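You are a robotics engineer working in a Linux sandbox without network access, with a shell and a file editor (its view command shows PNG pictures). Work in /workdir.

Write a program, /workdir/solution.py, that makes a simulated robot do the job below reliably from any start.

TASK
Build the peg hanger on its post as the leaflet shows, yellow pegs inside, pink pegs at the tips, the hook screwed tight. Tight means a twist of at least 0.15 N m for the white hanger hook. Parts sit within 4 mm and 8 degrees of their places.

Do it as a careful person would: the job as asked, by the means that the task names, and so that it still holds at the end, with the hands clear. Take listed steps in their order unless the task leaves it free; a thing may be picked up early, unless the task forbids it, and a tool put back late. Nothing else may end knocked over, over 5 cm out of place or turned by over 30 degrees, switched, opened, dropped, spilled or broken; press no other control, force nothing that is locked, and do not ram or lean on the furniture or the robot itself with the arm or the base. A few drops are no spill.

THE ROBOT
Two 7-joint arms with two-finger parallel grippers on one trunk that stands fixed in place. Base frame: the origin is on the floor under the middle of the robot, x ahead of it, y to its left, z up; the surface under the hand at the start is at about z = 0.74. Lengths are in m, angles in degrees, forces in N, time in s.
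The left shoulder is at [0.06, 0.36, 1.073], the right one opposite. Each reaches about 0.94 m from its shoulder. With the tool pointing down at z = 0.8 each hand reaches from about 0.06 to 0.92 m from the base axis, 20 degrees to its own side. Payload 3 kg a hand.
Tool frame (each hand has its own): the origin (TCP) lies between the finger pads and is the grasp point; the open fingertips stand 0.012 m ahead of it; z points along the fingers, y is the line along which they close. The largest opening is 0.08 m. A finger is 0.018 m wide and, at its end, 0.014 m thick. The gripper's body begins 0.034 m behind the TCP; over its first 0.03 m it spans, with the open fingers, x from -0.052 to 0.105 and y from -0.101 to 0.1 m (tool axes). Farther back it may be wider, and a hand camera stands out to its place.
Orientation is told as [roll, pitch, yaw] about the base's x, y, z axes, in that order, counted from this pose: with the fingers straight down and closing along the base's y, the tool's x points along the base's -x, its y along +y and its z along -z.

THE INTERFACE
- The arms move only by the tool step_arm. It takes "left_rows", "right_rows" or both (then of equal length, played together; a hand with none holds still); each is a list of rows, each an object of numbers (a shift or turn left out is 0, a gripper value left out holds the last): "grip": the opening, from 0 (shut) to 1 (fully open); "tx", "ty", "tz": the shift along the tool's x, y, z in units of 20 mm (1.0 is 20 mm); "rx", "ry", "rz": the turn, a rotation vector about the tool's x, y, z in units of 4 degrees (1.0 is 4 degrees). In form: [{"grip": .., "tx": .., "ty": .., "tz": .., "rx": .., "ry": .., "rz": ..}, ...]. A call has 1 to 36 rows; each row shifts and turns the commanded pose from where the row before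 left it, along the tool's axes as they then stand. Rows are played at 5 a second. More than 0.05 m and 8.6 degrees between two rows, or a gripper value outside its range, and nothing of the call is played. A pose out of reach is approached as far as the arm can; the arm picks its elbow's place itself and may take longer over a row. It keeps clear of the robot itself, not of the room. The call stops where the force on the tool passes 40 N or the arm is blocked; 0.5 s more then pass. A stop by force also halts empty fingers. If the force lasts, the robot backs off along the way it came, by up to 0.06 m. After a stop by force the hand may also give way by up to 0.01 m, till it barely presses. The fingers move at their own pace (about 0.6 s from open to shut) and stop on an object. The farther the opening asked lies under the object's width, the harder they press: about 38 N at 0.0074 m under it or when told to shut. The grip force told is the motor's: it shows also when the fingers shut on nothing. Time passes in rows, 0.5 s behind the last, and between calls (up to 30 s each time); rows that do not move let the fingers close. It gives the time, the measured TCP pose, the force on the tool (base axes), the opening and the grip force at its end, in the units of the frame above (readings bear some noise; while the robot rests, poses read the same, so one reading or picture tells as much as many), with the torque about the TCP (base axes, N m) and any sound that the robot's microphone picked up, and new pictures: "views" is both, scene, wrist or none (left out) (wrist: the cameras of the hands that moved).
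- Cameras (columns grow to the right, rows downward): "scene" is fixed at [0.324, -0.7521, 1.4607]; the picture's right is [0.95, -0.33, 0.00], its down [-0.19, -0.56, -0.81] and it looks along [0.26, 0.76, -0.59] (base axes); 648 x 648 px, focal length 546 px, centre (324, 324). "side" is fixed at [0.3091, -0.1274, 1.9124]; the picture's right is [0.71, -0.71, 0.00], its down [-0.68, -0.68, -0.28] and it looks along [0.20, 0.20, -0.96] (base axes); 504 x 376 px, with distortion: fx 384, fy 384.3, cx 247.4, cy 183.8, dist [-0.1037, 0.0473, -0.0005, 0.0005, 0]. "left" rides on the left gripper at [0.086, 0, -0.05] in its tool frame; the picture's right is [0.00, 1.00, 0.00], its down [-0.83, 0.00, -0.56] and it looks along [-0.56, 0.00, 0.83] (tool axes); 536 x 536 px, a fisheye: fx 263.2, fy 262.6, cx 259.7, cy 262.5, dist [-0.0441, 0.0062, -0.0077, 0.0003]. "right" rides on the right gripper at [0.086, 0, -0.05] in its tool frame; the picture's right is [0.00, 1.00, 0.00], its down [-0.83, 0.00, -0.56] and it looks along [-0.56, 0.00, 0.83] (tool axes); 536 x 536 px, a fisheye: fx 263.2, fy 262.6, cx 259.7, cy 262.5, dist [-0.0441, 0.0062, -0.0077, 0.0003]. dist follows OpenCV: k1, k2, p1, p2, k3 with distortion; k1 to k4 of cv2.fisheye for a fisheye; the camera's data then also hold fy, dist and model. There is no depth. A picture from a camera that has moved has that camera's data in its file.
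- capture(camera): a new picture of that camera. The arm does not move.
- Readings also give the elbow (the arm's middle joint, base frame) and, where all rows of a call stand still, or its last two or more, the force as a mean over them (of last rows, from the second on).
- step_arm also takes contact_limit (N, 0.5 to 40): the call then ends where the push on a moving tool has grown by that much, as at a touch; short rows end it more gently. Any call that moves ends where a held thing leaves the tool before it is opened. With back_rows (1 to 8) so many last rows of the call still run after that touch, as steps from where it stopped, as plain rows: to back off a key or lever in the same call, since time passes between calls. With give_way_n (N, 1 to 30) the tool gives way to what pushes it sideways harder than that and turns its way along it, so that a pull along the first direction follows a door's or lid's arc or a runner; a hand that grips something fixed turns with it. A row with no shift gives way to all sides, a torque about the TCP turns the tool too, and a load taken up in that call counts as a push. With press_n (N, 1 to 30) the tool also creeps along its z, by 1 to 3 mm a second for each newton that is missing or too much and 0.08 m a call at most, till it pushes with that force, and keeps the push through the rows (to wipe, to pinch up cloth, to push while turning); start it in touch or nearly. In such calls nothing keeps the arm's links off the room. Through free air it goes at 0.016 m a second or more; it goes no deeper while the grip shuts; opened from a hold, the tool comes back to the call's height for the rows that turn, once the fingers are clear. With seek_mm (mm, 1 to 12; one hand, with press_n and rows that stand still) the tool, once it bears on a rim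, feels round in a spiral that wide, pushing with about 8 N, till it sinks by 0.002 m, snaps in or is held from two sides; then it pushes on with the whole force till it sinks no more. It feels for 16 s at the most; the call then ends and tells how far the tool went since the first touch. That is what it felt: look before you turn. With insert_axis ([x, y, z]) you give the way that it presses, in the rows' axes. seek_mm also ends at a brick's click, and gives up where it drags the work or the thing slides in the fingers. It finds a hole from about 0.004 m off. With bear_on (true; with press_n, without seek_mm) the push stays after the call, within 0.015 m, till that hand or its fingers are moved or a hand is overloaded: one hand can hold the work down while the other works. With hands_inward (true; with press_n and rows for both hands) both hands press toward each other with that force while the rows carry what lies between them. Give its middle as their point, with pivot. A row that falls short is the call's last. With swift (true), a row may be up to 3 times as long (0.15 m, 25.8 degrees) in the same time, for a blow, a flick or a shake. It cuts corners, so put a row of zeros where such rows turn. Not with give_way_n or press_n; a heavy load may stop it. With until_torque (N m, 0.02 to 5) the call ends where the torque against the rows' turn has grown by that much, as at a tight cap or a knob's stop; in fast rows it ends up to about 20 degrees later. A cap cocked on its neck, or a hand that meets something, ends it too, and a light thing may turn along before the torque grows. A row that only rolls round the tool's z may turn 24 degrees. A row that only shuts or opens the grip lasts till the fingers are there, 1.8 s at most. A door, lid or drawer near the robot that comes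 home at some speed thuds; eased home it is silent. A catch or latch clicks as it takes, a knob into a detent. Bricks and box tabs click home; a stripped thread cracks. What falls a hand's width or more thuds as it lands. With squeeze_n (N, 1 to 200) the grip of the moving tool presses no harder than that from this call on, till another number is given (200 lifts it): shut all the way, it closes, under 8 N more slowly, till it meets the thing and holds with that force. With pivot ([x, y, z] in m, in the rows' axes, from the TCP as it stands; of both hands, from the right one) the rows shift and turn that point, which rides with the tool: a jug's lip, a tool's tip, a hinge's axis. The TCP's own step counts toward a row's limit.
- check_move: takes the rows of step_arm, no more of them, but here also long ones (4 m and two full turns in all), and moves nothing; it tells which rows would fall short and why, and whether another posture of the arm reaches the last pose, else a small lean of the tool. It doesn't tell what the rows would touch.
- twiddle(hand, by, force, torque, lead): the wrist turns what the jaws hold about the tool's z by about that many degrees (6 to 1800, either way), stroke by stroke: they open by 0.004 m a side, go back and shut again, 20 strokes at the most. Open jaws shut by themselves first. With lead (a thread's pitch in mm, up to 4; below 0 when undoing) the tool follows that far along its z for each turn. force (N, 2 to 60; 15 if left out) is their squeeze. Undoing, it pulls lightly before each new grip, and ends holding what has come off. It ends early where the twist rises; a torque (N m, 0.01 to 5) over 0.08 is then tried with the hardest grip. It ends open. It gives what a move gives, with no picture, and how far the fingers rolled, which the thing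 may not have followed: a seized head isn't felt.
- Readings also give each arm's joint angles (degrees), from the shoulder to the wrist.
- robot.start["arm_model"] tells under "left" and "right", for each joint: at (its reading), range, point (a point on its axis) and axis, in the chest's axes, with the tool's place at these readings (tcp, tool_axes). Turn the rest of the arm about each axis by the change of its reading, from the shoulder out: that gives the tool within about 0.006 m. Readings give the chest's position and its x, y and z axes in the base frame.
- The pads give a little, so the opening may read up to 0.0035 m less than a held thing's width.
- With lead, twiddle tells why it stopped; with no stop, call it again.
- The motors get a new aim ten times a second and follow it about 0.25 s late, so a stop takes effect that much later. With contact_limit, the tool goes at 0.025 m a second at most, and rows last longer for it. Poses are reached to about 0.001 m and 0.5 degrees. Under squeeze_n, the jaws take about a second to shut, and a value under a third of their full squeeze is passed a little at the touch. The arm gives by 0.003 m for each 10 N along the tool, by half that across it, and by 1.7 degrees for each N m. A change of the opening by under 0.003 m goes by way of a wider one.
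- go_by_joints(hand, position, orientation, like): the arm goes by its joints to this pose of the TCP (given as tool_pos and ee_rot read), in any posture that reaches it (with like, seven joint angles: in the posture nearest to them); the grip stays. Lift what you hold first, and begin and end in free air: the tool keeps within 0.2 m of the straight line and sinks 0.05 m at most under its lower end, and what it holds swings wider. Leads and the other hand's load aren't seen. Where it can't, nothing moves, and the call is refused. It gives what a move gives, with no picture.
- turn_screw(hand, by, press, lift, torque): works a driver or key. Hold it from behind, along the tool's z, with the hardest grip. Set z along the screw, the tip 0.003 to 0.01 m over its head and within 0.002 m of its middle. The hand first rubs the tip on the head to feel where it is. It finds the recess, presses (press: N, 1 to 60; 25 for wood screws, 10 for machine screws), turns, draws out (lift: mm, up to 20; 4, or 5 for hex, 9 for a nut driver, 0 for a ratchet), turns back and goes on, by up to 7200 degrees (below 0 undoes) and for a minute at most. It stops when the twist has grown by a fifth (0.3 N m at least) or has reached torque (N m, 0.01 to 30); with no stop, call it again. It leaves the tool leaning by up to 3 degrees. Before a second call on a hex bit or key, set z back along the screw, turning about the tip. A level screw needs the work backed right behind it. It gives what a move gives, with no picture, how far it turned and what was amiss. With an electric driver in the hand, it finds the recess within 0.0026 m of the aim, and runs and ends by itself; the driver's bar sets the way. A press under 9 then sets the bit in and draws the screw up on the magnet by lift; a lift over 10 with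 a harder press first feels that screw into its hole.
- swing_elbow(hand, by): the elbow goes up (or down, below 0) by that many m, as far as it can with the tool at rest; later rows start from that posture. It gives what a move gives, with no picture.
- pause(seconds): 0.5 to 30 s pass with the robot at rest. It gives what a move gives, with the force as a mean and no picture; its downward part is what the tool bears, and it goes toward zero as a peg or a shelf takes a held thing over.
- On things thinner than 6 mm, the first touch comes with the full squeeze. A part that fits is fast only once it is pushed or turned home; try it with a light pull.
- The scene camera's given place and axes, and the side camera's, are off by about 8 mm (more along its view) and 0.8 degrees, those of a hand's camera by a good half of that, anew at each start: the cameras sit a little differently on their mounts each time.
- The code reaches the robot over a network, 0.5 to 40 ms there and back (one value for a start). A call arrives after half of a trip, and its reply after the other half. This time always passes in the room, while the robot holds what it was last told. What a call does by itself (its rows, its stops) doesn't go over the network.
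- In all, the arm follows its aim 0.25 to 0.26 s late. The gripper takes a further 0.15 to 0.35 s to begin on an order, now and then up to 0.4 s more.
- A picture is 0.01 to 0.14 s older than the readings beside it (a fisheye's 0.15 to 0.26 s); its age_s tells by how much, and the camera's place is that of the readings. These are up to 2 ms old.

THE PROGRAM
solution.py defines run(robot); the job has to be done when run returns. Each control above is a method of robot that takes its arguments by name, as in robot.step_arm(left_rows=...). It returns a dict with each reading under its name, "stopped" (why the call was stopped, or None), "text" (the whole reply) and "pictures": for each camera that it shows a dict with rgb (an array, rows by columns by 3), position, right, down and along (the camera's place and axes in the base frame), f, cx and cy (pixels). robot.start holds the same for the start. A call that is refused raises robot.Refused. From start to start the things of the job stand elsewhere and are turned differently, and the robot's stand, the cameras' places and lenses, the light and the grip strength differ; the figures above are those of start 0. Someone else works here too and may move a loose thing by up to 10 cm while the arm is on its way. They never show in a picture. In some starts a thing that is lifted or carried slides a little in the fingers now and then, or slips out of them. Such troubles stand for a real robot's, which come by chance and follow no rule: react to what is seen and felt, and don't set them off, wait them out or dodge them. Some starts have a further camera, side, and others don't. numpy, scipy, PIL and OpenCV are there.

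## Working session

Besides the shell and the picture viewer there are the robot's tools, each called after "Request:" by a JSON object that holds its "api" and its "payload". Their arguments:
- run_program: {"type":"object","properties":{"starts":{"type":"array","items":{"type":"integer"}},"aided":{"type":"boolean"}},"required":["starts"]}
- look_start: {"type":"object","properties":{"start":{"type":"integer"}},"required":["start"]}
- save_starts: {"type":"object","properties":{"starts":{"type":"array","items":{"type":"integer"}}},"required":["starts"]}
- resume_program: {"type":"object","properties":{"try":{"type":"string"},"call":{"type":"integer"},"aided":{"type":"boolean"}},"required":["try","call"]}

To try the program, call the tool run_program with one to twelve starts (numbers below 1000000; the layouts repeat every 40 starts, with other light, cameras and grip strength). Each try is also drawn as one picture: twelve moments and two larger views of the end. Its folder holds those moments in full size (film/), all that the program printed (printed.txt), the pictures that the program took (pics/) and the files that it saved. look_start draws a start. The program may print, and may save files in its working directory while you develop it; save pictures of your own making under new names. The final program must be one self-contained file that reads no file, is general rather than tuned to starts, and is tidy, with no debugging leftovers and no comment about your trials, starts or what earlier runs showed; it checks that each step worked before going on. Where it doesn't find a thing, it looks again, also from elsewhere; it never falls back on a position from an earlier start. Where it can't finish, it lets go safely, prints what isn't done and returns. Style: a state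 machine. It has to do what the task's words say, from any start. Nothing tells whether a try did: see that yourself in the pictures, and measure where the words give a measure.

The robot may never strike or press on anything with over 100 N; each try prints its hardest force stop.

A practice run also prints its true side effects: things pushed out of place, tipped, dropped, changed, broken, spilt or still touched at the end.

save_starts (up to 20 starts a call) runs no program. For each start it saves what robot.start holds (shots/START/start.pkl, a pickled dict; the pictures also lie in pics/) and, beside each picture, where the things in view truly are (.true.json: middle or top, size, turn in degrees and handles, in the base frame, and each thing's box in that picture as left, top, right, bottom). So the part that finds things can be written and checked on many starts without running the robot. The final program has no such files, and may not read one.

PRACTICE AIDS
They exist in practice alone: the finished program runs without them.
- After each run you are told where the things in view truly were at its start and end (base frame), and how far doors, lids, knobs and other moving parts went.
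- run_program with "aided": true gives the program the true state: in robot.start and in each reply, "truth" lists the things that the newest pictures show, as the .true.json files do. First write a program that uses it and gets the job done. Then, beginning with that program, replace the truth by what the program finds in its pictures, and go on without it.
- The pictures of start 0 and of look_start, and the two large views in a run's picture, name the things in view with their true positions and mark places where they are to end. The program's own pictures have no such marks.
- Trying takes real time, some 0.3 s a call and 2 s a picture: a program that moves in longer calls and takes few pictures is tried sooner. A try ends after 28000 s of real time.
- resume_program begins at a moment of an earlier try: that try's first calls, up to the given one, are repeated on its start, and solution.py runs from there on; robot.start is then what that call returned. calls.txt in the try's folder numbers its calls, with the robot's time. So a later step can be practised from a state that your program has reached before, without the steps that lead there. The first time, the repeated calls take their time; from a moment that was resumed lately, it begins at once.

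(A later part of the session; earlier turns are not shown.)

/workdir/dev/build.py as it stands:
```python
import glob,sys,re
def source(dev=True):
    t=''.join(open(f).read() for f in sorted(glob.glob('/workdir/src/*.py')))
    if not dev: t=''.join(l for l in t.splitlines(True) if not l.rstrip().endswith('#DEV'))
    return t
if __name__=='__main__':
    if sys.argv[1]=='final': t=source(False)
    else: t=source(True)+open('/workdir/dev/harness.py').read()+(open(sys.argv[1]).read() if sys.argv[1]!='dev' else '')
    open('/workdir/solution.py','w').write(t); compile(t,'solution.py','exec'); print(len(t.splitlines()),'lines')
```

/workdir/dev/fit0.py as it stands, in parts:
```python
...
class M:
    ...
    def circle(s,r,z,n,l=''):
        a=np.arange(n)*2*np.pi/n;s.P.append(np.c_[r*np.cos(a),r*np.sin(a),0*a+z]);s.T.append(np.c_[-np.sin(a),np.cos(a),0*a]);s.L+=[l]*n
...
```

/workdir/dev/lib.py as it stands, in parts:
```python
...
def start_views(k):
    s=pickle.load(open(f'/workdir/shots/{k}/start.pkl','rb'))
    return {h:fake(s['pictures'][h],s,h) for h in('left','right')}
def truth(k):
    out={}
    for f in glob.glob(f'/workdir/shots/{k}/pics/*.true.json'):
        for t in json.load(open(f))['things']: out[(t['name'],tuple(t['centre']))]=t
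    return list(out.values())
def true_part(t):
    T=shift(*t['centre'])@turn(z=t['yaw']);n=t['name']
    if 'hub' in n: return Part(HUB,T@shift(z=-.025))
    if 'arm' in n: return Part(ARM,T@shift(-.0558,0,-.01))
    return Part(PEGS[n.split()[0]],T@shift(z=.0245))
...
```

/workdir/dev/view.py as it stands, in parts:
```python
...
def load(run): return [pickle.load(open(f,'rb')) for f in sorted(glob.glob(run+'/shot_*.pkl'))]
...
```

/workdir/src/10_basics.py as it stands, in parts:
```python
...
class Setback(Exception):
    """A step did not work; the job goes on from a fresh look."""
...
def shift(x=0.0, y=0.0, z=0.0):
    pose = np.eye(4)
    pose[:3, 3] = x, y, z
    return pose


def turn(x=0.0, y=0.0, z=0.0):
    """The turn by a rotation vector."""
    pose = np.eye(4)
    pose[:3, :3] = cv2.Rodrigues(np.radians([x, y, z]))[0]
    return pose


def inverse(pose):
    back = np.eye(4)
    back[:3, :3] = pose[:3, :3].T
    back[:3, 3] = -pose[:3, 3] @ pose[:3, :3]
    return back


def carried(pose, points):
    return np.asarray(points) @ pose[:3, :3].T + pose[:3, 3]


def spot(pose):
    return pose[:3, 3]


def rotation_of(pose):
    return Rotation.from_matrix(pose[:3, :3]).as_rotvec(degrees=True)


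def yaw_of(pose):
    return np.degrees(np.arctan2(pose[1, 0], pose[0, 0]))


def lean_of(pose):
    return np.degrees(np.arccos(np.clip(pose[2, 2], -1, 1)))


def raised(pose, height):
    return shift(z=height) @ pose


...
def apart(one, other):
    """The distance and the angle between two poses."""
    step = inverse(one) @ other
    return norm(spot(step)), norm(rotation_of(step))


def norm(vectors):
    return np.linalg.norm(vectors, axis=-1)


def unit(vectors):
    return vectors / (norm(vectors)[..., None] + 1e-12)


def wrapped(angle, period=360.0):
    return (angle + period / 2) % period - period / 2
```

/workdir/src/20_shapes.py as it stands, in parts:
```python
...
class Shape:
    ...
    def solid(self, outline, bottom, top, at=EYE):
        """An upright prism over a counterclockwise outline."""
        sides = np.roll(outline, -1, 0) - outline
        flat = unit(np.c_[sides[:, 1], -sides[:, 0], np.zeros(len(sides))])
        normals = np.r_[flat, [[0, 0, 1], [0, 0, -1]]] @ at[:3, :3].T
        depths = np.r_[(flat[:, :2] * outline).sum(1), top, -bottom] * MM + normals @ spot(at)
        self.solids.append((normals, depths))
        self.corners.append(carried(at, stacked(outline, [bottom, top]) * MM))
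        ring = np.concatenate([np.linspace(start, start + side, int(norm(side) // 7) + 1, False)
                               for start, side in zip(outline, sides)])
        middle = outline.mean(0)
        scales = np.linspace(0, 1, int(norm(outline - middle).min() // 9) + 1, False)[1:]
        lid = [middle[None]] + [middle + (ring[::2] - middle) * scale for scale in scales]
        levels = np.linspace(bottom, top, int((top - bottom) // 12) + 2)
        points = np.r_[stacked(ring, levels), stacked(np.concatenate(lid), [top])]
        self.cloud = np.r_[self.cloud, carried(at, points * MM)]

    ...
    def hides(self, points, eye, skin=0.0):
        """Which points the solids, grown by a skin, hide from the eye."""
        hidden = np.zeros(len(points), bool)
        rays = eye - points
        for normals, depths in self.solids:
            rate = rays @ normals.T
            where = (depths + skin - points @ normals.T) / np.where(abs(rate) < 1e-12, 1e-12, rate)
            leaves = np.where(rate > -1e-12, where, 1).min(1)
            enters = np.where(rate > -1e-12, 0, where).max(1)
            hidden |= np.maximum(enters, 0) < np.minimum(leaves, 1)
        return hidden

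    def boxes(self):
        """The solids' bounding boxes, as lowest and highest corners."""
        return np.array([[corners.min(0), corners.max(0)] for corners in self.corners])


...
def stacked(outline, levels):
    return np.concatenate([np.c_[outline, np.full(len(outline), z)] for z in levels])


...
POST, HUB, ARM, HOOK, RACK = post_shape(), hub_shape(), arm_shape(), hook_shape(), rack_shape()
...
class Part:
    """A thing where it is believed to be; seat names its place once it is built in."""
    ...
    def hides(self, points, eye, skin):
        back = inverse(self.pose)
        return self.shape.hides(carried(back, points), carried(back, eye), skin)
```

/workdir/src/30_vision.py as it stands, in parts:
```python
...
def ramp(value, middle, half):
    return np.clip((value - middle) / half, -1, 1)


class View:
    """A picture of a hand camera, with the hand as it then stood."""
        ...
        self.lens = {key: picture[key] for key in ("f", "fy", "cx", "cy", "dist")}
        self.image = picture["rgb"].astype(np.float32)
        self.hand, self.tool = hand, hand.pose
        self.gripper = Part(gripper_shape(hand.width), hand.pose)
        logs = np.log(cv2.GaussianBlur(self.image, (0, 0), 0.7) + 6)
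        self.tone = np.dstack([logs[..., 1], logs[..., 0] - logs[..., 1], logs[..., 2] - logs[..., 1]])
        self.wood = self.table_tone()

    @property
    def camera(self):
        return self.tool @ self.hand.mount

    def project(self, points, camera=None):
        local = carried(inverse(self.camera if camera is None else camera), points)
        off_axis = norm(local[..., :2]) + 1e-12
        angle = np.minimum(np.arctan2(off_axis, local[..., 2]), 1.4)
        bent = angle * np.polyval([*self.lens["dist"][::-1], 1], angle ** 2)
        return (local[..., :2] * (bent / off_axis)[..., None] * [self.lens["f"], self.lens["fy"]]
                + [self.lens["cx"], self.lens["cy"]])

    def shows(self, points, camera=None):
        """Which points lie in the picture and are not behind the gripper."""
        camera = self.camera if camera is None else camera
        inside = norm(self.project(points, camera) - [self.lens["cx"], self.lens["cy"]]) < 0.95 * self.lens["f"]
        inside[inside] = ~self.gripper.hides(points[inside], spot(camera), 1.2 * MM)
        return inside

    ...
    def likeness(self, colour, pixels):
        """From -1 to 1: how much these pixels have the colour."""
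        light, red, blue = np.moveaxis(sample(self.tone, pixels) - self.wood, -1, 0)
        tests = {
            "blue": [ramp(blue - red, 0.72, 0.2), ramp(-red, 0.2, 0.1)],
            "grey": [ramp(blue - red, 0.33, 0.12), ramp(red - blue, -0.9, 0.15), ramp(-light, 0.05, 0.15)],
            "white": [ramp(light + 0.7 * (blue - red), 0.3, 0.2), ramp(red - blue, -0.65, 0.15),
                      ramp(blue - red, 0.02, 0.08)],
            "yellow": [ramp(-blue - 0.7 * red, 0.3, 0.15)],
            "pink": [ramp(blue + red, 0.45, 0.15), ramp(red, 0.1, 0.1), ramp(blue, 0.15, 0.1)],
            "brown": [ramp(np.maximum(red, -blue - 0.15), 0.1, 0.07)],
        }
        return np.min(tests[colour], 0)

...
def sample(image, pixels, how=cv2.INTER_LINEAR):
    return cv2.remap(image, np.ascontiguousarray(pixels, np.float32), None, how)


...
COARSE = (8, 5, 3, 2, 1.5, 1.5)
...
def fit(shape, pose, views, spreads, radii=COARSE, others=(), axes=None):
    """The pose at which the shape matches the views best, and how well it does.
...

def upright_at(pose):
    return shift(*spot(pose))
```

View /workdir/dev/a.png

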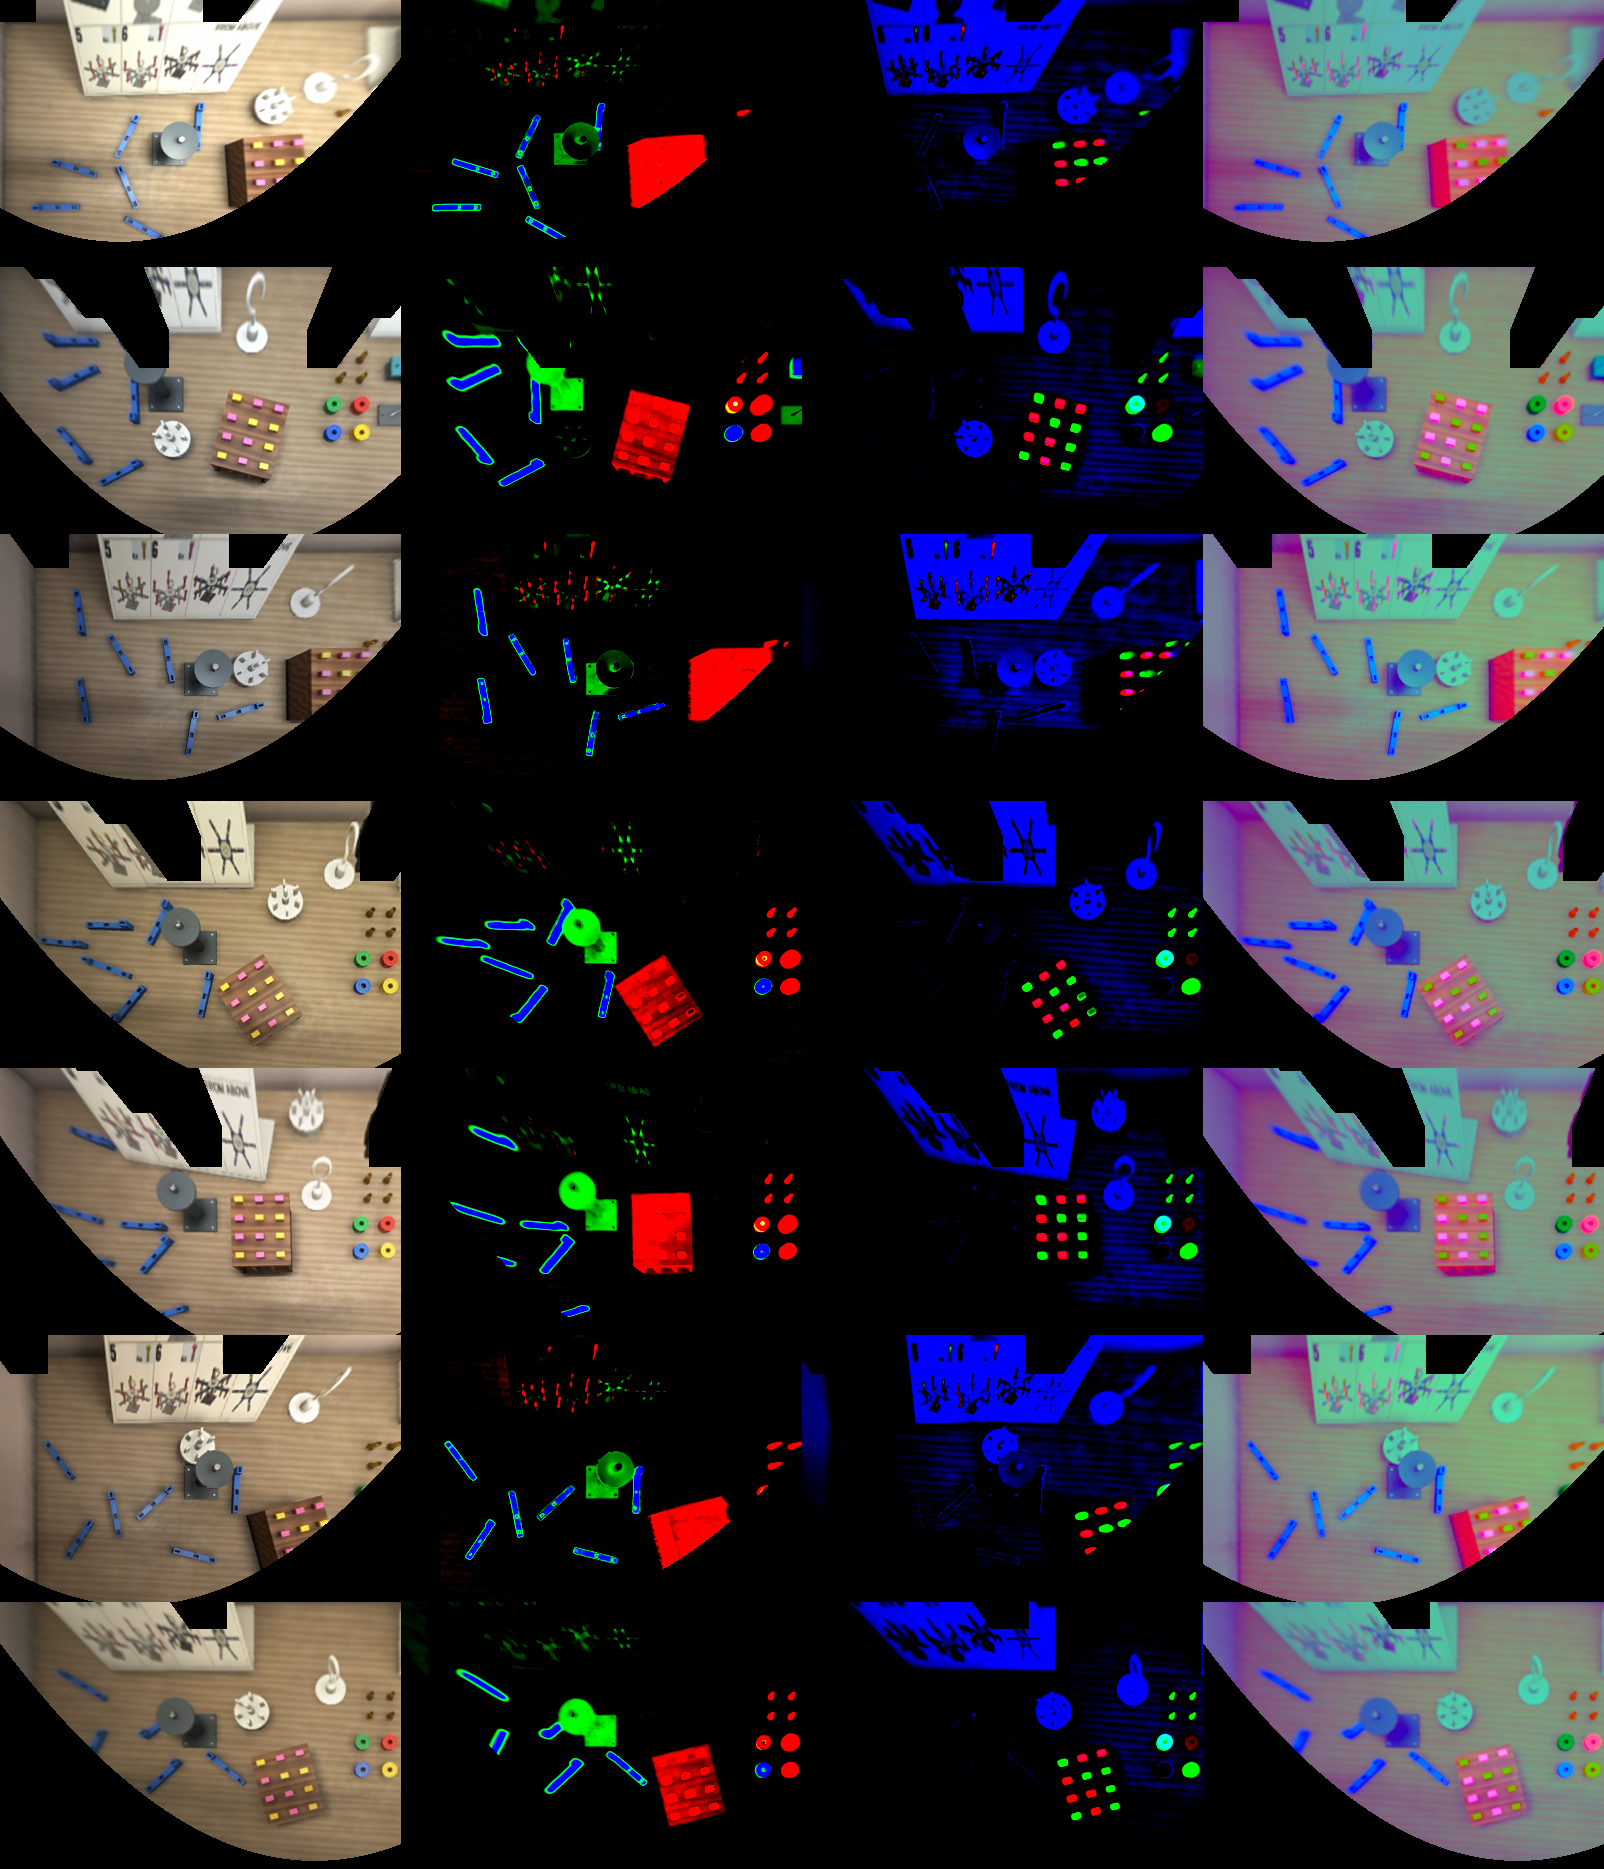

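```bash
cd /workdir && python - <<'E'
f='src/20_shapes.py';t=open(f).read()
t=t.replace('''        hidden = np.zeros(len(points), bool)
        rays = eye - points
        for normals, depths in self.solids:
            rate = rays @ normals.T
            where = (depths + skin - points @ normals.T) / np.where(abs(rate) < 1e-12, 1e-12, rate)
            leaves = np.where(rate > -1e-12, where, 1).min(1)
            enters = np.where(rate > -1e-12, 0, where).max(1)
            hidden |= np.maximum(enters, 0) < np.minimum(leaves, 1)
        return hidden
''','''        hidden = np.zeros(len(points), bool)
        rays = eye - points
        ways = unit(rays)
        for normals, depths, middle, size in self.solids:
            sight = eye - middle
            near = np.flatnonzero(sight @ sight - (ways @ sight) ** 2 < (size + 2 * MM) ** 2)
            if len(near):
                rate = rays[near] @ normals.T + 1e-15
                where = (depths + skin - points[near] @ normals.T) / rate
                enters, leaves = np.where(rate > 0, 0, where).max(1), np.where(rate > 0, where, 1).min(1)
                hidden[near] |= np.maximum(enters, 0) < np.minimum(leaves, 1)
        return hidden
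''')
t=t.replace('''        self.solids.append((normals, depths))
        self.corners.append(carried(at, stacked(outline, [bottom, top]) * MM))
''','''        corners = carried(at, stacked(outline, [bottom, top]) * MM)
        self.corners.append(corners)
        self.solids.append((normals, depths, corners.mean(0), norm(corners - corners.mean(0)).max()))
''')
t=t.replace('''    def boxes(self):''','''    @property
    def middle(self):
        return (self.cloud.min(0) + self.cloud.max(0)) / 2

    def boxes(self):''')
open(f,'w').write(t)
f='src/30_vision.py';t=open(f).read()
t=t.replace('''"grey": [ramp(blue - red, 0.33, 0.12), ramp(red - blue, -0.9, 0.15), ramp(-light, 0.05, 0.15)],''','''"grey": [ramp(blue - red - 0.25 * light, 0.32, 0.1), ramp(red - blue, -0.95, 0.15)],''')
t=t.replace('''ramp(red - blue, -0.65, 0.15),
                      ramp(blue - red, 0.02, 0.08)],''','''ramp(red - blue, -0.55, 0.1),
                      ramp(-red, 0.03, 0.05), ramp(blue, -0.05, 0.08)],''')
t=t.replace('''"yellow": [ramp(-blue - 0.7 * red, 0.3, 0.15)],''','''"yellow": [ramp(-blue - 0.7 * red, 0.3, 0.15), ramp(red, -0.4, 0.1)],''')
t=t.replace('''def upright_at(pose):
    return shift(*spot(pose))
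''','''def upright_at(pose):
    return shift(*spot(pose))


# ---------------------------------------------------------------- searching

ON_TABLE = (5, 5, 0, 0, 0, 6)


class Chart:
    """How much of a colour a view shows over a patch of a level plane."""

    def __init__(self, view, colour, low, high, level, others, cell=2 * MM):
        self.low, self.level, self.cell, self.eye = np.array(low), level, cell, spot(view.camera)
        counts = np.ceil((np.array(high) - low) / cell / 3).astype(int) * 3
        self.points = np.dstack([*np.indices(counts) * cell + self.low[:, None, None], np.full(counts, level)])
        coarse = self.points[1::3, 1::3].reshape(-1, 3)
        seen = view.shows(coarse)
        for other in others:
            seen[seen] = ~other.hides(coarse[seen], self.eye, MM)
        self.seen = np.kron(seen.reshape(counts // 3), np.ones((3, 3), bool))
        self.values = np.float32(self.seen * (view.likeness(colour, view.project(self.points)) + 1) / 2)

    def shadow(self, shape, pose):
        """The corners of each solid as the eye sees them on the plane, in cells."""
        polygons = []
        for corners in shape.corners:
            rays = carried(pose, corners) - self.eye
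            ground = self.eye[:2] + rays[:, :2] * (self.level - self.eye[2]) / np.minimum(rays[:, 2:], -0.02)
            polygons.append((ground - self.low) / self.cell)
        return polygons

    def best_shift(self, shape, pose, radius):
        """Shifts the pose to where the shape's silhouette covers the colour best."""
        polygons, slack, band = self.shadow(shape, pose), int(radius / self.cell), 4
        first = np.floor(np.concatenate(polygons).min(0)).astype(int) - band - 1
        size = np.ceil(np.concatenate(polygons).max(0)).astype(int) + band + 2 - first
        if size.max() > 300:
            return 0.0, pose
        inside = painted([polygon - first for polygon in polygons], size)
        around = cv2.dilate(inside, np.ones((2 * band + 1,) * 2)) - inside
        crop = np.float32([[1, 0, slack - first[1]], [0, 1, slack - first[0]]])
        window = cv2.warpAffine(self.values, crop, tuple(int(n) for n in size[::-1] + 2 * slack))
        scores = cv2.matchTemplate(window, inside / inside.sum() - around / around.sum(), cv2.TM_CCORR)
        cells = np.subtract(np.unravel_index(scores.argmax(), scores.shape), slack)
        nearer = (self.eye[2] - carried(pose, shape.middle)[2]) / (self.eye[2] - self.level)
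        return scores.max(), shift(*cells * self.cell * nearer) @ pose

    def erase(self, shape, pose):
        self.values *= 1 - cv2.dilate(painted(self.shadow(shape, pose), self.values.shape), np.ones((5, 5)))


def painted(polygons, size):
    image = np.zeros(size, np.uint8)
    for points in polygons:
        cv2.fillConvexPoly(image, cv2.convexHull(np.int32(points[:, ::-1] * 16)), 1, shift=4)
    return np.float32(image)


def search(view, shape, low, high, others=(), rests=(EYE,), level=TABLE, most=1):
    """Finds things of this shape in an area; returns their merits and poses, the best first."""
    chart = Chart(view, shape.colour, np.subtract(low, 0.08), np.add(high, 0.08), level, others)
    extent = np.ptp(shape.cloud, axis=0)
    scale = np.sqrt(np.prod(np.sort(extent)[1:])) / 3.5 / chart.cell
    allowed = np.float32(((chart.points[..., :2] > low) & (chart.points[..., :2] < high)).all(-1))
    found = []
    for _ in range(most + 3):
        blobs = cv2.GaussianBlur(chart.values, (0, 0), scale) - cv2.GaussianBlur(chart.values, (0, 0), 2 * scale)
        row, column = np.unravel_index((blobs * allowed).argmax(), blobs.shape)
        if (blobs * allowed).max() < 0.03 or sum(merit > SURE for merit, _ in found) >= most:
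            break
        merit, pose = best_pose(view, chart, shape, chart.points[row, column], rests, others)
        cv2.circle(allowed, (int(column), int(row)), int(2 * scale), 0, -1)
        if merit > LIKELY:
            chart.erase(shape, pose)
            found.append((merit, pose))
    return sorted(found, key=lambda item: -item[0])[:most]


def best_pose(view, chart, shape, seed, rests, others):
    """Tries the shape in every rest and heading near a seed point."""
    step = 6 if np.ptp(shape.cloud[:, 0]) > 0.12 else 15
    seed = seed + (chart.eye - seed) * shape.middle[2] / (chart.eye[2] - seed[2])
    guesses = []
    for rest in rests:
        centred = shift(*-carried(rest, shape.middle)[:2]) @ rest
        for yaw in range(0, shape.period if rest is EYE else 360, step):
            guesses.append(chart.best_shift(shape, shift(*seed[:2], chart.level) @ turn(z=yaw) @ centred, 0.05))
    guesses.sort(key=lambda guess: -guess[0])
    tried, best = [], (0.0, None)
    for score, guess in guesses:
        if len(tried) == 3 + len(rests) or score < max(0.2, 0.7 * guesses[0][0]):
            break
        if all(apart(guess, other)[1] > 14 for other in tried):
            tried.append(guess)
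            axes = shift(*carried(guess, shape.middle))
            pose, match = fit(shape, guess, [view], ON_TABLE, COARSE[1:], others, axes)
            merit = match * (0.5 + 0.5 * chart.best_shift(shape, pose, 0)[0])
            best = max(best, (merit, pose), key=lambda item: item[0])
    return best


SURE, LIKELY = 0.5, 0.25
''')
open(f,'w').write(t)
E
cd dev && cat > t4.py <<'E'
from lib import *
ims=[]
for k in map(int,sys.argv[1:]):
    T=[true_part(t) for t in truth(k)];V=start_views(k);t0=time.time()
    def err(shape,P):
        c=[(norm(carried(P,shape.middle)-carried(t.pose,shape.middle)),wrapped(yaw_of(P)-yaw_of(t.pose),shape.period)) for t in T if t.shape is shape]
        if not c: return f'({P[0,3]*1000:.0f},{P[1,3]*1000:.0f},{wrapped(yaw_of(P),shape.period):.0f})'
        d,a=min(c);return f'{d*1000:.0f}/{a:.0f}'
    o=[]
    for h,shape,lo,hi,n in(('left',POST,(.4,-.3),(.9,.4),1),('right',POST,(.4,-.3),(.9,.4),1),('right',RACK,(.35,-.45),(1.,.3),1),('right',HUB,(.35,-.45),(1.,.3),2),('right',HOOK,(.35,-.45),(1.,.3),2),('left',ARM,(.3,-.25),(.95,.6),6)):
        t=time.time();r=search(V[h],shape,lo,hi,others=o if shape is not POST else(),most=n)
        if shape is POST and r and h=='left': o=[Part(POST,r[0][1])]
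        print(k,h[0],shape.name,f'{time.time()-t:.1f}s',' '.join(f'{m:.2f}:{err(shape,P)}' for m,P in r),end=' | ')
    print()
E
python t4.py 0 1 2 3 4 5 6 7 8 9 10 11 12 13 14 15 16 17 18 19
```

```text
0 l post 0.1s 0.55:(655,146,3) | 0 r post 0.1s 0.71:(652,151,0) | 0 r rack 0.2s 0.70:(578,-101,4) | 0 r hub 0.5s 0.72:5/0 0.25:166/5 | 0 r hook 0.5s 0.74:(835,-297,-2) 0.33:(858,134,45) | 0 l arm 0.5s 0.84:8/-0 0.82:8/-0 0.74:8/0 0.71:8/-0 0.61:9/0 0.56:215/24 | 
1 l post 0.1s 0.68:(712,145,0) | 1 r post 0.1s 0.57:(716,151,-1) | 1 r rack 0.5s 0.36:(576,-97,-15) | 1 r hub 0.7s 0.64:3/0 0.29:366/6 | 1 r hook 0.6s 0.57:(885,-104,-107) | 1 l arm 0.5s 0.77:6/-1 0.76:7/-0 0.74:107/-25 0.72:8/0 0.64:7/-1 0.63:6/-1 | 
2 l post 0.1s 0.67:(664,49,0) | 2 r post 0.1s 0.63:(656,51,-0) | 2 r rack 0.2s 0.54:(624,-282,0) | 2 r hub 0.5s 0.69:3/1 | 2 r hook 0.7s 0.59:(883,-262,125) | 2 l arm 0.7s 0.83:4/0 0.80:4/0 0.75:3/0 0.73:6/1 0.72:6/1 0.70:139/-21 | 
3 l post 0.1s 0.64:(656,47,3) | 3 r post 0.1s 0.73:(659,50,1) | 3 r rack 0.2s 0.68:(487,-133,33) | 3 r hub 0.7s 0.70:2/-1 0.36:185/-23 | 3 r hook 0.7s 0.65:(877,-365,-164) 0.29:(791,-198,-1) | 3 l arm 0.6s 0.80:151/65 0.78:8/1 0.77:8/1 0.76:8/2 0.72:11/0 0.72:7/1 | 
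4 l post 0.1s 0.61:(713,101,2) | 4 r post 0.1s 0.72:(705,107,0) | 4 r rack 0.2s 0.71:(638,-218,-16) | 4 r hub 0.5s 0.76:8/0 0.33:318/-22 | 4 r hook 0.5s 0.69:(931,-164,-150) 0.31:(638,-12,-131) | 4 l arm 0.5s 0.83:115/-146 0.81:6/-1 0.78:6/-1 0.75:10/-1 0.74:5/0 0.64:3/-0 | 
5 l post 0.1s 0.62:(660,47,-0) | 5 r post 0.1s 0.66:(657,47,2) | 5 r rack 0.3s 0.50:(568,-150,2) | 5 r hub 0.5s 0.65:7/0 0.25:231/28 | 5 r hook 0.6s 0.63:(715,-298,91) 0.30:(931,-271,27) | 5 l arm 0.6s 0.69:6/0 0.67:11/0 0.67:10/-0 0.66:14/-0 0.63:10/0 0.63:94/54 | 
6 l post 0.1s 0.62:(657,50,-0) | 6 r post 0.1s 0.72:(660,41,-1) | 6 r rack 0.2s 0.58:(493,-192,14) | 6 r hub 0.5s 0.64:10/1 0.31:353/20 | 6 r hook 0.6s 0.75:(882,-266,-33) 0.32:(768,59,59) | 6 l arm 0.6s 0.89:4/-0 0.84:6/0 0.82:2/0 0.81:4/-0 0.73:119/-59 0.68:1/-0 | 
7 l post 0.1s 0.58:(711,51,2) | 7 r post 0.1s 0.68:(713,50,-1) | 7 r rack 0.2s 0.72:(546,-223,14) | 7 r hub 0.6s 0.69:4/-1 0.28:241/9 | 7 r hook 0.7s 0.67:(837,-340,30) 0.31:(937,29,-15) | 7 l arm 0.6s 0.84:6/-0 0.82:3/-1 0.80:7/-1 0.76:158/-3 0.74:3/-1 0.72:8/0 | 
8 l post 0.1s 0.58:(651,99,-0) | 8 r post 0.1s 0.67:(653,98,-2) | 8 r rack 0.5s 0.49:(521,-199,-33) | 8 r hub 0.6s 0.69:6/1 0.29:193/-18 | 8 r hook 0.7s 0.57:(910,-288,29) 0.27:(868,70,-150) | 8 l arm 0.7s 0.79:8/-0 0.76:130/75 0.69:10/0 0.69:5/0 0.62:5/-1 0.61:9/-1 | 
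9 l post 0.1s 0.68:(662,151,0) | 9 r post 0.1s 0.68:(655,155,-0) | 9 r rack 0.2s 0.54:(583,-172,3) | 9 r hub 0.6s 0.72:8/0 0.28:248/-15 | 9 r hook 0.7s 0.67:(820,-222,-54) 0.30:(687,-7,151) | 9 l arm 0.6s 0.86:5/-0 0.81:5/-0 0.76:4/-0 0.73:3/1 0.71:2/0 0.59:194/-106 | 
10 l post 0.2s 0.48:(656,50,0) | 10 r post 0.1s 0.63:(652,46,-1) | 10 r rack 0.2s 0.54:(585,-266,4) | 10 r hub 0.6s 0.74:7/-1 0.26:344/15 | 10 r hook 0.7s 0.66:(781,-341,-84) 0.29:(551,-72,179) | 10 l arm 0.6s 0.75:247/159 0.73:7/-0 0.64:5/0 0.61:8/-0 0.60:3/-0 0.53:5/0 | 
11 l post 0.1s 0.66:(701,101,0) | 11 r post 0.1s 0.72:(712,102,0) | 11 r rack 0.2s 0.72:(576,-155,19) | 11 r hub 0.6s 0.76:3/0 0.27:220/18 | 11 r hook 0.7s 0.64:(769,-165,5) 0.31:(795,-3,44) | 11 l arm 0.7s 0.70:6/-0 0.63:6/1 0.62:5/-0 0.61:11/-0 0.61:9/0 0.56:142/-23 | 
12 l post 0.2s 0.66:(651,149,3) | 12 r post 0.2s 0.66:(657,149,-0) | 12 r rack 0.4s 0.48:(500,-123,-31) | 12 r hub 0.8s 0.64:5/0 0.27:175/13 | 12 r hook 0.7s 0.77:(801,-232,11) 0.31:(881,144,32) | 12 l arm 0.7s 0.84:10/-0 0.80:10/-0 0.79:10/-0 0.78:166/-150 0.77:12/-1 0.73:11/-0 | 
13 l post 0.1s 0.62:(711,108,-0) | 13 r post 0.1s 0.67:(704,93,-1) | 13 r rack 0.2s 0.73:(675,-223,-11) | 13 r hub 0.7s 0.73:7/-1 0.27:467/10 | 13 r hook 0.8s 0.70:(906,-211,-23) 0.31:(890,58,-30) | 13 l arm 0.9s 0.79:83/-11 0.73:8/-0 0.73:9/-0 0.72:8/-0 0.58:11/-0 0.49:8/-2 | 
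14 l post 0.2s 0.68:(661,51,-0) | 14 r post 0.2s 0.66:(657,55,-1) | 14 r rack 0.3s 0.47:(497,-135,32) | 14 r hub 0.7s 0.71:9/-0 0.27:155/-28 | 14 r hook 0.8s 0.71:(798,-335,-46) 0.29:(870,91,18) | 14 l arm 0.7s 0.81:152/-111 0.73:3/-0 0.68:4/-1 0.67:4/-1 0.63:2/0 0.44:6/2 | 
15 l post 0.3s 0.60:(707,49,0) | 15 r post 0.2s 0.61:(699,52,3) | 15 r rack 0.4s 0.50:(609,-235,-2) | 15 r hub 0.6s 0.64:15/1 0.31:156/-21 | 15 r hook 0.9s 0.65:(796,-342,-10) 0.30:(846,-189,-180) | 15 l arm 0.8s 0.80:6/-0 0.79:136/52 0.76:5/1 0.69:3/0 0.64:5/-0 0.63:1/1 | 
16 l post 0.1s 0.52:(662,147,3) | 16 r post 0.1s 0.65:(658,148,-1) | 16 r rack 0.4s 0.38:(599,-178,-16) | 16 r hub 0.7s 0.62:4/0 0.26:195/-7 | 16 r hook 0.8s 0.66:(851,-266,112) | 16 l arm 0.9s 0.75:6/-0 0.71:1/0 0.71:5/-1 0.70:5/-0 0.58:222/-133 0.56:4/0 | 
17 l post 0.2s 0.72:(665,144,-0) | 17 r post 0.3s 0.49:(657,158,-0) | 17 r rack 0.5s 0.36:(599,-140,-85) | 17 r hub 0.7s 0.60:6/-0 0.28:338/10 | 17 r hook 0.8s 0.65:(816,-198,169) 0.29:(560,43,168) | 17 l arm 0.7s 0.88:142/-86 0.81:4/0 0.80:7/0 0.75:6/1 0.64:5/0 0.43:8/-180 | 
18 l post 0.1s 0.57:(650,54,-1) | 18 r post 0.1s 0.62:(655,56,-0) | 18 r rack 0.2s 0.56:(509,-245,14) | 18 r hub 0.9s 0.70:8/-1 0.27:146/-15 | 18 r hook 0.8s 0.64:(722,-321,101) 0.27:(803,-187,-44) | 18 l arm 0.8s 0.73:7/-0 0.66:8/-0 0.62:6/-0 0.62:80/-47 0.57:13/-0 0.56:14/-0 | 
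19 l post 0.2s 0.64:(707,100,2) | 19 r post 0.2s 0.68:(709,94,-3) | 19 r rack 0.3s 0.60:(673,-221,8) | 19 r hub 0.8s 0.71:3/-1 0.28:393/-7 | 19 r hook 1.2s 0.56:(916,-283,88) 0.27:(607,-46,-47) | 19 l arm 0.8s 0.74:5/0 0.70:5/-1 0.66:159/-64 0.66:1/-1 0.52:3/-0 | 
```

```bash
cd /workdir && cat > src/40_hand.py <<'E'


# ---------------------------------------------------------------- the hands

ROW_KEYS = ("tx", "ty", "tz", "rx", "ry", "rz")
FULL_OPENING = 0.08
REACH = (0.26, 0.708)
ROLL_LIMIT = 152


class Dropped(Setback):
    """The held part has left the fingers."""


class Rig:
    """The robot and its newest readings."""

    def __init__(self, robot):
        self.robot, self.readings = robot, robot.start

    def call(self, control, **arguments):
        try:
            self.readings = getattr(self.robot, control)(**arguments)
        except self.robot.Refused as refusal:
            raise Setback(f"{control} was refused: {refusal}") from None
        return self.readings["stopped"]


class Hand:
    """One arm with its gripper and camera. The aim is the pose last asked of it."""

    def __init__(self, rig, side):
        self.rig, self.side = rig, side
        self.sign = 1 if side == "left" else -1
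        start = rig.readings
        self.shoulder = (np.array(start["chest position"])
                         + np.array(start["arm_model"][side]["point"][0]) @ np.array(start["chest axes"]))
        self.mount, self.wood, self.aim = MOUNT, None, self.pose
        self.load, self.hold = None, None

    def reading(self, name):
        return np.array(self.rig.readings[f"{self.side}_{name}"])

    @property
    def pose(self):
        pose = shift(*self.reading("tool_pos"))
        pose[:3, :3] = Rotation.from_euler("xyz", self.reading("ee_rot"), degrees=True).as_matrix()
        return pose @ DOWN

    @property
    def width(self):
        return float(self.reading("gripper_width"))

    @property
    def force(self):
        return self.reading("wrist_force")

    def wrist(self, tool):
        """Where the wrist is for a tool pose, and the last joint's turn from mid-range."""
        axis = tool[:3, 2]
        knuckle = spot(tool) - 0.2104 * axis
        ray = knuckle - self.shoulder
        outward = unit(ray - (ray @ axis) * axis)
        roll = np.degrees(np.arctan2(-outward @ tool[:3, 1], -outward @ tool[:3, 0]))
        return knuckle - 0.088 * outward, wrapped(roll + 45 * self.sign)

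    def strain(self, tool):
        """Zero for an easy pose, growing toward the arm's limits, infinite beyond them."""
        wrist, roll = self.wrist(tool)
        stretch = norm(wrist - self.shoulder)
        if not REACH[0] < stretch < REACH[1] or abs(roll) > ROLL_LIMIT:
            return np.inf
        return max(0.0, stretch - REACH[1] + 0.04) / 0.02 + max(0.0, abs(roll) - ROLL_LIMIT + 20) / 20

    def attitude(self, tool):
        """A pose as position, lean and a heading that is counted within the wrist's range."""
        hinge = np.cross([0, 0, -1], tool[:3, 2])
        lean = unit(hinge) * lean_of(tool @ DOWN)
        heading = yaw_of(turn(*-lean) @ tool @ DOWN)
        ray = spot(tool) - self.shoulder
        expected = np.degrees(np.arctan2(ray[1], ray[0])) + self.wrist(tool)[1] - 45 * self.sign
        return np.r_[spot(tool), lean, expected + wrapped(heading - expected)]

    def line(self, start, end, stride=0.04, twist=7.5):
        """The poses along the straight way from one pose to another."""
        first, last = self.attitude(start), self.attitude(end)
        change = last - first
        count = int(max(norm(change[:3]) / stride, np.hypot(norm(change[3:6]), change[6]) / twist) + 0.999)
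        return [shift(*state[:3]) @ turn(*state[3:6]) @ turn(z=state[6]) @ DOWN
                for state in np.linspace(first, last, max(count, 1) + 1)[1:]]

    def play(self, poses, opening=None, **options):
        """Goes through the poses; returns why it was stopped, if it was."""
        for first in range(0, len(poses), 36):
            rows = []
            for pose in poses[first:first + 36]:
                step = inverse(self.aim) @ pose
                rows.append(dict(zip(ROW_KEYS, map(float, [*spot(step) / 0.02, *rotation_of(step) / 4]))))
                self.aim = pose
            if opening is not None:
                rows[0]["grip"] = float(opening / FULL_OPENING)
            stopped = self.rig.call("step_arm", **{self.side + "_rows": rows}, **options)
            distance, angle = apart(self.aim, self.pose)
            if stopped or distance > 4 * MM or angle > 1.5:
                self.aim = self.pose
            self.check_load()
            if stopped:
                return stopped
        return None

    def check_load(self):
        if self.load is not None and self.width < 4 * MM:
            raise Dropped(f"the {self.load.shape.name} slipped out")

    def go(self, *poses, opening=None, stride=0.04):
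        """Moves through free air along straight lines."""
        way = [self.aim, *poses]
        stopped = self.play([pose for start, end in zip(way, way[1:]) for pose in self.line(start, end, stride)],
                            opening)
        if stopped or apart(self.pose, poses[-1])[0] > 0.012:
            raise Setback(f"the {self.side} hand did not arrive ({stopped})")

    def sink(self, depth, stride, limit):
        """Goes straight down till it touches; returns whether it did."""
        return self.play(self.line(self.aim, raised(self.aim, -depth), stride), contact_limit=limit) is not None

    def settle(self, target, point=(0, 0, 0), tolerance=0.3 * MM):
        """Corrects the aim till a point of the tool is where it would be at the target."""
        for _ in range(5):
            miss = carried(target, point) - carried(self.pose, point)
            skew = rotation_of(target @ inverse(self.pose))
            if norm(miss[:2]) < tolerance and abs(miss[2]) < 2.5 * tolerance and norm(skew) < 0.6:
                break
            pivot = shift(*carried(self.aim, point))
            self.play([shift(*0.8 * miss) @ pivot @ turn(*0.7 * skew) @ inverse(pivot) @ self.aim])

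    def grip(self, opening):
        self.rig.call("step_arm", **{self.side + "_rows": [{"grip": float(opening / FULL_OPENING)}]})

    def rest(self):
        self.rig.call("pause", seconds=0.5)
        self.check_load()

    def look(self):
        self.rest()
        view = View(self.rig.robot.capture(camera=self.side)["pictures"][self.side], self)
        if self.wood is None:
            self.wood = view.wood
        return view
E
cat > dev/harness.py <<'E'


# ================= DEV HARNESS =================
import pickle, time as _time, os as _os, traceback as _tb
_LOG = []
_N = {"calls": 0, "views": 0}
_RIG = [None]
def say(T): return f'{(spot(T)*1000).round(1)} {Rotation.from_matrix(T[:3,:3]).as_euler("ZYX",degrees=True).round(1)}'
def log(*a):
    t = _RIG[0].readings["time_s"] if _RIG[0] else 0
    with open("log.txt", "a") as f: print(f"[{t:6.1f} c{_N['calls']} v{_N['views']}]", *a, file=f)
_call = Rig.call
def _call2(self, control, **k):
    _RIG[0] = self
    r = _call(self, control, **k); _N["calls"] += 1
    if r: log("  STOPPED", str(r)[:200])
    for l in self.readings["text"].split("\n"):
        if "sound" in l.lower() or "heard" in l.lower(): log("  SOUND", l[:200])
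    return r
Rig.call = _call2
_vinit = View.__init__
def _vinit2(self, picture, hand):
    _vinit(self, picture, hand); _N["views"] += 1; _N["calls"] += 1; self.number = _N["views"]
    d = {k: v for k, v in picture.items() if k != "rgb"}
    d.update(png=cv2.imencode(".png", picture["rgb"])[1], tool=hand.pose, width=hand.width, side=hand.side, mount=hand.mount, wood=hand.wood)
    pickle.dump(d, open(f"view_{_N['views']:03d}.pkl", "wb"))
View.__init__ = _vinit2
E
cat > dev/x_survey.py <<'E'

def run(robot):
    rig=Rig(robot);H={s:Hand(rig,s) for s in('left','right')}
    for s,h in H.items():
        y=0.28 if s=='left' else -0.2
        for x,z in((0.5,1.12),(0.66,1.1)):
            h.go(shift(x,y,z)@DOWN);v=h.look()
        print(s,h.wrist(h.pose),h.reading('joint angles'))
E
python dev/build.py dev/x_survey.py
cat >> dev/lib.py <<'E'
def load_view(f,mount=None):
    d=pickle.load(open(f,'rb'));d['rgb']=cv2.imdecode(d['png'],1)
    hand=types.SimpleNamespace(pose=d['tool'],width=d['width'],mount=d['mount'] if mount is None else mount,wood=d['wood'],side=d['side'])
    return View(d,hand)
def run_views(run): return [load_view(f) for f in sorted(glob.glob(run+'/view_*.pkl'))]
E
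```

```text
736 lines
```

Request:
{"api": "run_program", "payload": {"starts": [1,5,14]}}

```text
start 1: the program ran to its end; ended at 10 s after 12 calls; force stops 0; side effects: none; picture: runs/009_start1/film.png
truly, at the start (base frame, m): white hanger hub middle [0.573, 0.123, 0.765], turned -154.0 degrees; blue hanger arm middle [0.851, 0.208, 0.75], turned -88.0 degrees; yellow hanger peg middle [0.505, -0.023, 0.778], turned -104.0 degrees; pink hanger peg middle [0.492, -0.072, 0.778], turned -104.0 degrees; blue hanger arm middle [0.558, 0.412, 0.75], turned 42.0 degrees; yellow hanger peg middle [0.524, -0.132, 0.778], turned -104.0 degrees; pink hanger peg middle [0.549, -0.035, 0.778], turned -104.0 degrees; blue hanger arm middle [0.69, 0.237, 0.75], turned 3.0 degrees; yellow hanger peg middle [0.48, -0.12, 0.778], turned -104.0 degrees; pink hanger peg middle [0.537, -0.083, 0.778], turned -104.0 degrees; blue hanger arm middle [0.479, 0.277, 0.75], turned 118.0 degrees; yellow hanger peg middle [0.581, -0.095, 0.778], turned -104.0 degrees; pink hanger peg middle [0.594, -0.046, 0.778], turned -104.0 degrees; blue hanger arm middle [0.754, 0.405, 0.75], turned -64.0 degrees; yellow hanger peg middle [0.569, -0.143, 0.778], turned -104.0 degrees; pink hanger peg middle [0.614, -0.155, 0.778], turned -104.0 degrees
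truly, at the end (base frame, m): white hanger hub middle [0.573, 0.123, 0.765], turned -154.0 degrees; blue hanger arm middle [0.851, 0.208, 0.75], turned -88.0 degrees; yellow hanger peg middle [0.505, -0.023, 0.778], turned -104.0 degrees; pink hanger peg middle [0.492, -0.072, 0.778], turned -104.0 degrees; blue hanger arm middle [0.558, 0.412, 0.75], turned 42.0 degrees; yellow hanger peg middle [0.524, -0.132, 0.778], turned -104.0 degrees; pink hanger peg middle [0.549, -0.035, 0.778], turned -104.0 degrees; blue hanger arm middle [0.69, 0.237, 0.75], turned 3.0 degrees; yellow hanger peg middle [0.48, -0.12, 0.778], turned -104.0 degrees; pink hanger peg middle [0.537, -0.083, 0.778], turned -104.0 degrees; blue hanger arm middle [0.479, 0.277, 0.75], turned 118.0 degrees; yellow hanger peg middle [0.581, -0.095, 0.778], turned -104.0 degrees; pink hanger peg middle [0.594, -0.046, 0.778], turned -104.0 degrees; blue hanger arm middle [0.754, 0.405, 0.75], turned -64.0 degrees; yellow hanger peg middle [0.569, -0.143, 0.778], turned -104.0 degrees; pink hanger peg middle [0.614, -0.155, 0.778], turned -104.0 degrees
left (array([0.57168241, 0.29120862, 1.3103    ]), np.float64(52.646022398815035)) [  1.6   8.7   6.4 103.2  -1.   68.2   8.4]
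right (array([ 0.57350323, -0.22239362,  1.3115    ]), np.float64(-60.01182598479292)) [17.5 11.4 -2.7 99.3  0.5 69.3 14.7]

start 5: the program ran to its end; ended at 10 s after 12 calls; force stops 0; side effects: none; picture: runs/009_start5/film.png
truly, at the start (base frame, m): white hanger hub middle [0.943, -0.271, 0.765], turned 91.0 degrees; blue hanger arm middle [0.625, 0.216, 0.75], turned 85.0 degrees; yellow hanger peg middle [0.506, -0.1, 0.778], turned -89.0 degrees; pink hanger peg middle [0.507, -0.15, 0.778], turned -89.0 degrees; blue hanger arm middle [0.53, 0.375, 0.75], turned 75.0 degrees; yellow hanger peg middle [0.554, -0.199, 0.778], turned -89.0 degrees; pink hanger peg middle [0.552, -0.099, 0.778], turned -89.0 degrees; blue hanger arm middle [0.66, 0.408, 0.75], turned -107.0 degrees; yellow hanger peg middle [0.508, -0.2, 0.778], turned -89.0 degrees; pink hanger peg middle [0.553, -0.149, 0.778], turned -89.0 degrees; blue hanger arm middle [0.89, 0.368, 0.75], turned 67.0 degrees; yellow hanger peg middle [0.599, -0.149, 0.778], turned -89.0 degrees; pink hanger peg middle [0.598, -0.099, 0.778], turned -89.0 degrees; blue hanger arm middle [0.362, 0.153, 0.75], turned 105.0 degrees; yellow hanger peg middle [0.6, -0.199, 0.778], turned -89.0 degrees; pink hanger peg middle [0.646, -0.198, 0.778], turned -89.0 degrees
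truly, at the end (base frame, m): white hanger hub middle [0.943, -0.271, 0.765], turned 91.0 degrees; blue hanger arm middle [0.625, 0.216, 0.75], turned 85.0 degrees; yellow hanger peg middle [0.506, -0.1, 0.778], turned -89.0 degrees; pink hanger peg middle [0.507, -0.15, 0.778], turned -89.0 degrees; blue hanger arm middle [0.53, 0.375, 0.75], turned 75.0 degrees; yellow hanger peg middle [0.554, -0.199, 0.778], turned -89.0 degrees; pink hanger peg middle [0.552, -0.099, 0.778], turned -89.0 degrees; blue hanger arm middle [0.66, 0.408, 0.75], turned -107.0 degrees; yellow hanger peg middle [0.508, -0.2, 0.778], turned -89.0 degrees; pink hanger peg middle [0.553, -0.149, 0.778], turned -89.0 degrees; blue hanger arm middle [0.89, 0.368, 0.75], turned 67.0 degrees; yellow hanger peg middle [0.599, -0.149, 0.778], turned -89.0 degrees; pink hanger peg middle [0.598, -0.099, 0.778], turned -89.0 degrees; blue hanger arm middle [0.362, 0.153, 0.75], turned 105.0 degrees; yellow hanger peg middle [0.6, -0.199, 0.778], turned -89.0 degrees; pink hanger peg middle [0.646, -0.198, 0.778], turned -89.0 degrees
left (array([0.57578857, 0.29045446, 1.3112    ]), np.float64(52.67613363041136)) [  4.4   9.4   3.5 102.   -0.6  68.6   8.1]
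right (array([ 0.57620478, -0.22392326,  1.3112    ]), np.float64(-59.762316057145654)) [ 8.1 11.9  7.3 98.8 -1.6 69.5 15.8]

start 14: the program ran to its end; ended at 12 s after 12 calls; force stops 0; side effects: none; picture: runs/009_start14/film.png
truly, at the start (base frame, m): white hanger hub middle [0.747, -0.189, 0.765], turned -178.0 degrees; blue hanger arm middle [0.478, 0.171, 0.75], turned -98.0 degrees; yellow hanger peg middle [0.414, -0.135, 0.778], turned -58.0 degrees; pink hanger peg middle [0.44, -0.178, 0.778], turned -58.0 degrees; blue hanger arm middle [0.657, -0.111, 0.75], turned -84.0 degrees; yellow hanger peg middle [0.505, -0.197, 0.778], turned -58.0 degrees; pink hanger peg middle [0.453, -0.111, 0.778], turned -58.0 degrees; blue hanger arm middle [0.546, 0.109, 0.75], turned 94.0 degrees; yellow hanger peg middle [0.466, -0.221, 0.778], turned -58.0 degrees; pink hanger peg middle [0.479, -0.154, 0.778], turned -58.0 degrees; blue hanger arm middle [0.731, 0.309, 0.75], turned 60.0 degrees; yellow hanger peg middle [0.518, -0.13, 0.778], turned -58.0 degrees; pink hanger peg middle [0.492, -0.087, 0.778], turned -58.0 degrees; blue hanger arm middle [0.717, 0.179, 0.75], turned -147.0 degrees; yellow hanger peg middle [0.544, -0.173, 0.778], turned -58.0 degrees; pink hanger peg middle [0.584, -0.148, 0.778], turned -58.0 degrees
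truly, at the end (base frame, m): white hanger hub middle [0.747, -0.189, 0.765], turned -178.0 degrees; blue hanger arm middle [0.478, 0.171, 0.75], turned -98.0 degrees; yellow hanger peg middle [0.414, -0.135, 0.778], turned -58.0 degrees; pink hanger peg middle [0.44, -0.178, 0.778], turned -58.0 degrees; blue hanger arm middle [0.657, -0.111, 0.75], turned -84.0 degrees; yellow hanger peg middle [0.505, -0.197, 0.778], turned -58.0 degrees; pink hanger peg middle [0.453, -0.111, 0.778], turned -58.0 degrees; blue hanger arm middle [0.546, 0.109, 0.75], turned 94.0 degrees; yellow hanger peg middle [0.466, -0.221, 0.778], turned -58.0 degrees; pink hanger peg middle [0.479, -0.154, 0.778], turned -58.0 degrees; blue hanger arm middle [0.731, 0.309, 0.75], turned 60.0 degrees; yellow hanger peg middle [0.518, -0.13, 0.778], turned -58.0 degrees; pink hanger peg middle [0.492, -0.087, 0.778], turned -58.0 degrees; blue hanger arm middle [0.717, 0.179, 0.75], turned -147.0 degrees; yellow hanger peg middle [0.544, -0.173, 0.778], turned -58.0 degrees; pink hanger peg middle [0.584, -0.148, 0.778], turned -58.0 degrees
left (array([0.57438696, 0.29074245, 1.3104    ]), np.float64(52.668243393235684)) [ 10.6   9.2  -3.1 102.5   0.5  68.4   7.3]
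right (array([ 0.57456135, -0.22060924,  1.3087    ]), np.float64(-60.157221551603556)) [ 7.5 11.9  8.4 99.2 -1.9 69.1 16.4]
```

```bash
cd /workdir/dev && cat > t5.py <<'E'
from lib import *
import matplotlib; matplotlib.use('Agg'); import matplotlib.pyplot as plt
fig,ax=plt.subplots(5,8,figsize=(20,12))
for k in range(20):
    V=start_views(k)
    for j,(h,axis,along,across) in enumerate((('left',1,np.arange(.3,.8,.002),np.arange(.55,.85,.01)),('right',0,np.arange(.85,1.25,.002),np.arange(-.36,-.12,.01)))):
        v=V[h];P=np.full((len(along),len(across),3),TABLE);P[...,axis]=along[:,None];P[...,1-axis]=across
        t=sample(v.tone,v.project(P))-v.wood;ok=v.shows(P.reshape(-1,3)).reshape(P.shape[:2])
        t[~ok]=np.nan;m=np.nanmedian(t,1);a=ax[k//4,k%4*2+j]
        a.plot(along,m[:,0]/3,'k',along,m[:,1],'r',along,m[:,2],'b',lw=1);a.set_title(f'{k} {h}');a.set_ylim(-.3,.25)
plt.tight_layout();plt.savefig('a.png',dpi=90)
E
python t5.py 2>&1 | tail -3
```

```text
    import matplotlib; matplotlib.use('Agg'); import matplotlib.pyplot as plt
    ^^^^^^^^^^^^^^^^^
ModuleNotFoundError: No module named 'matplotlib'
```

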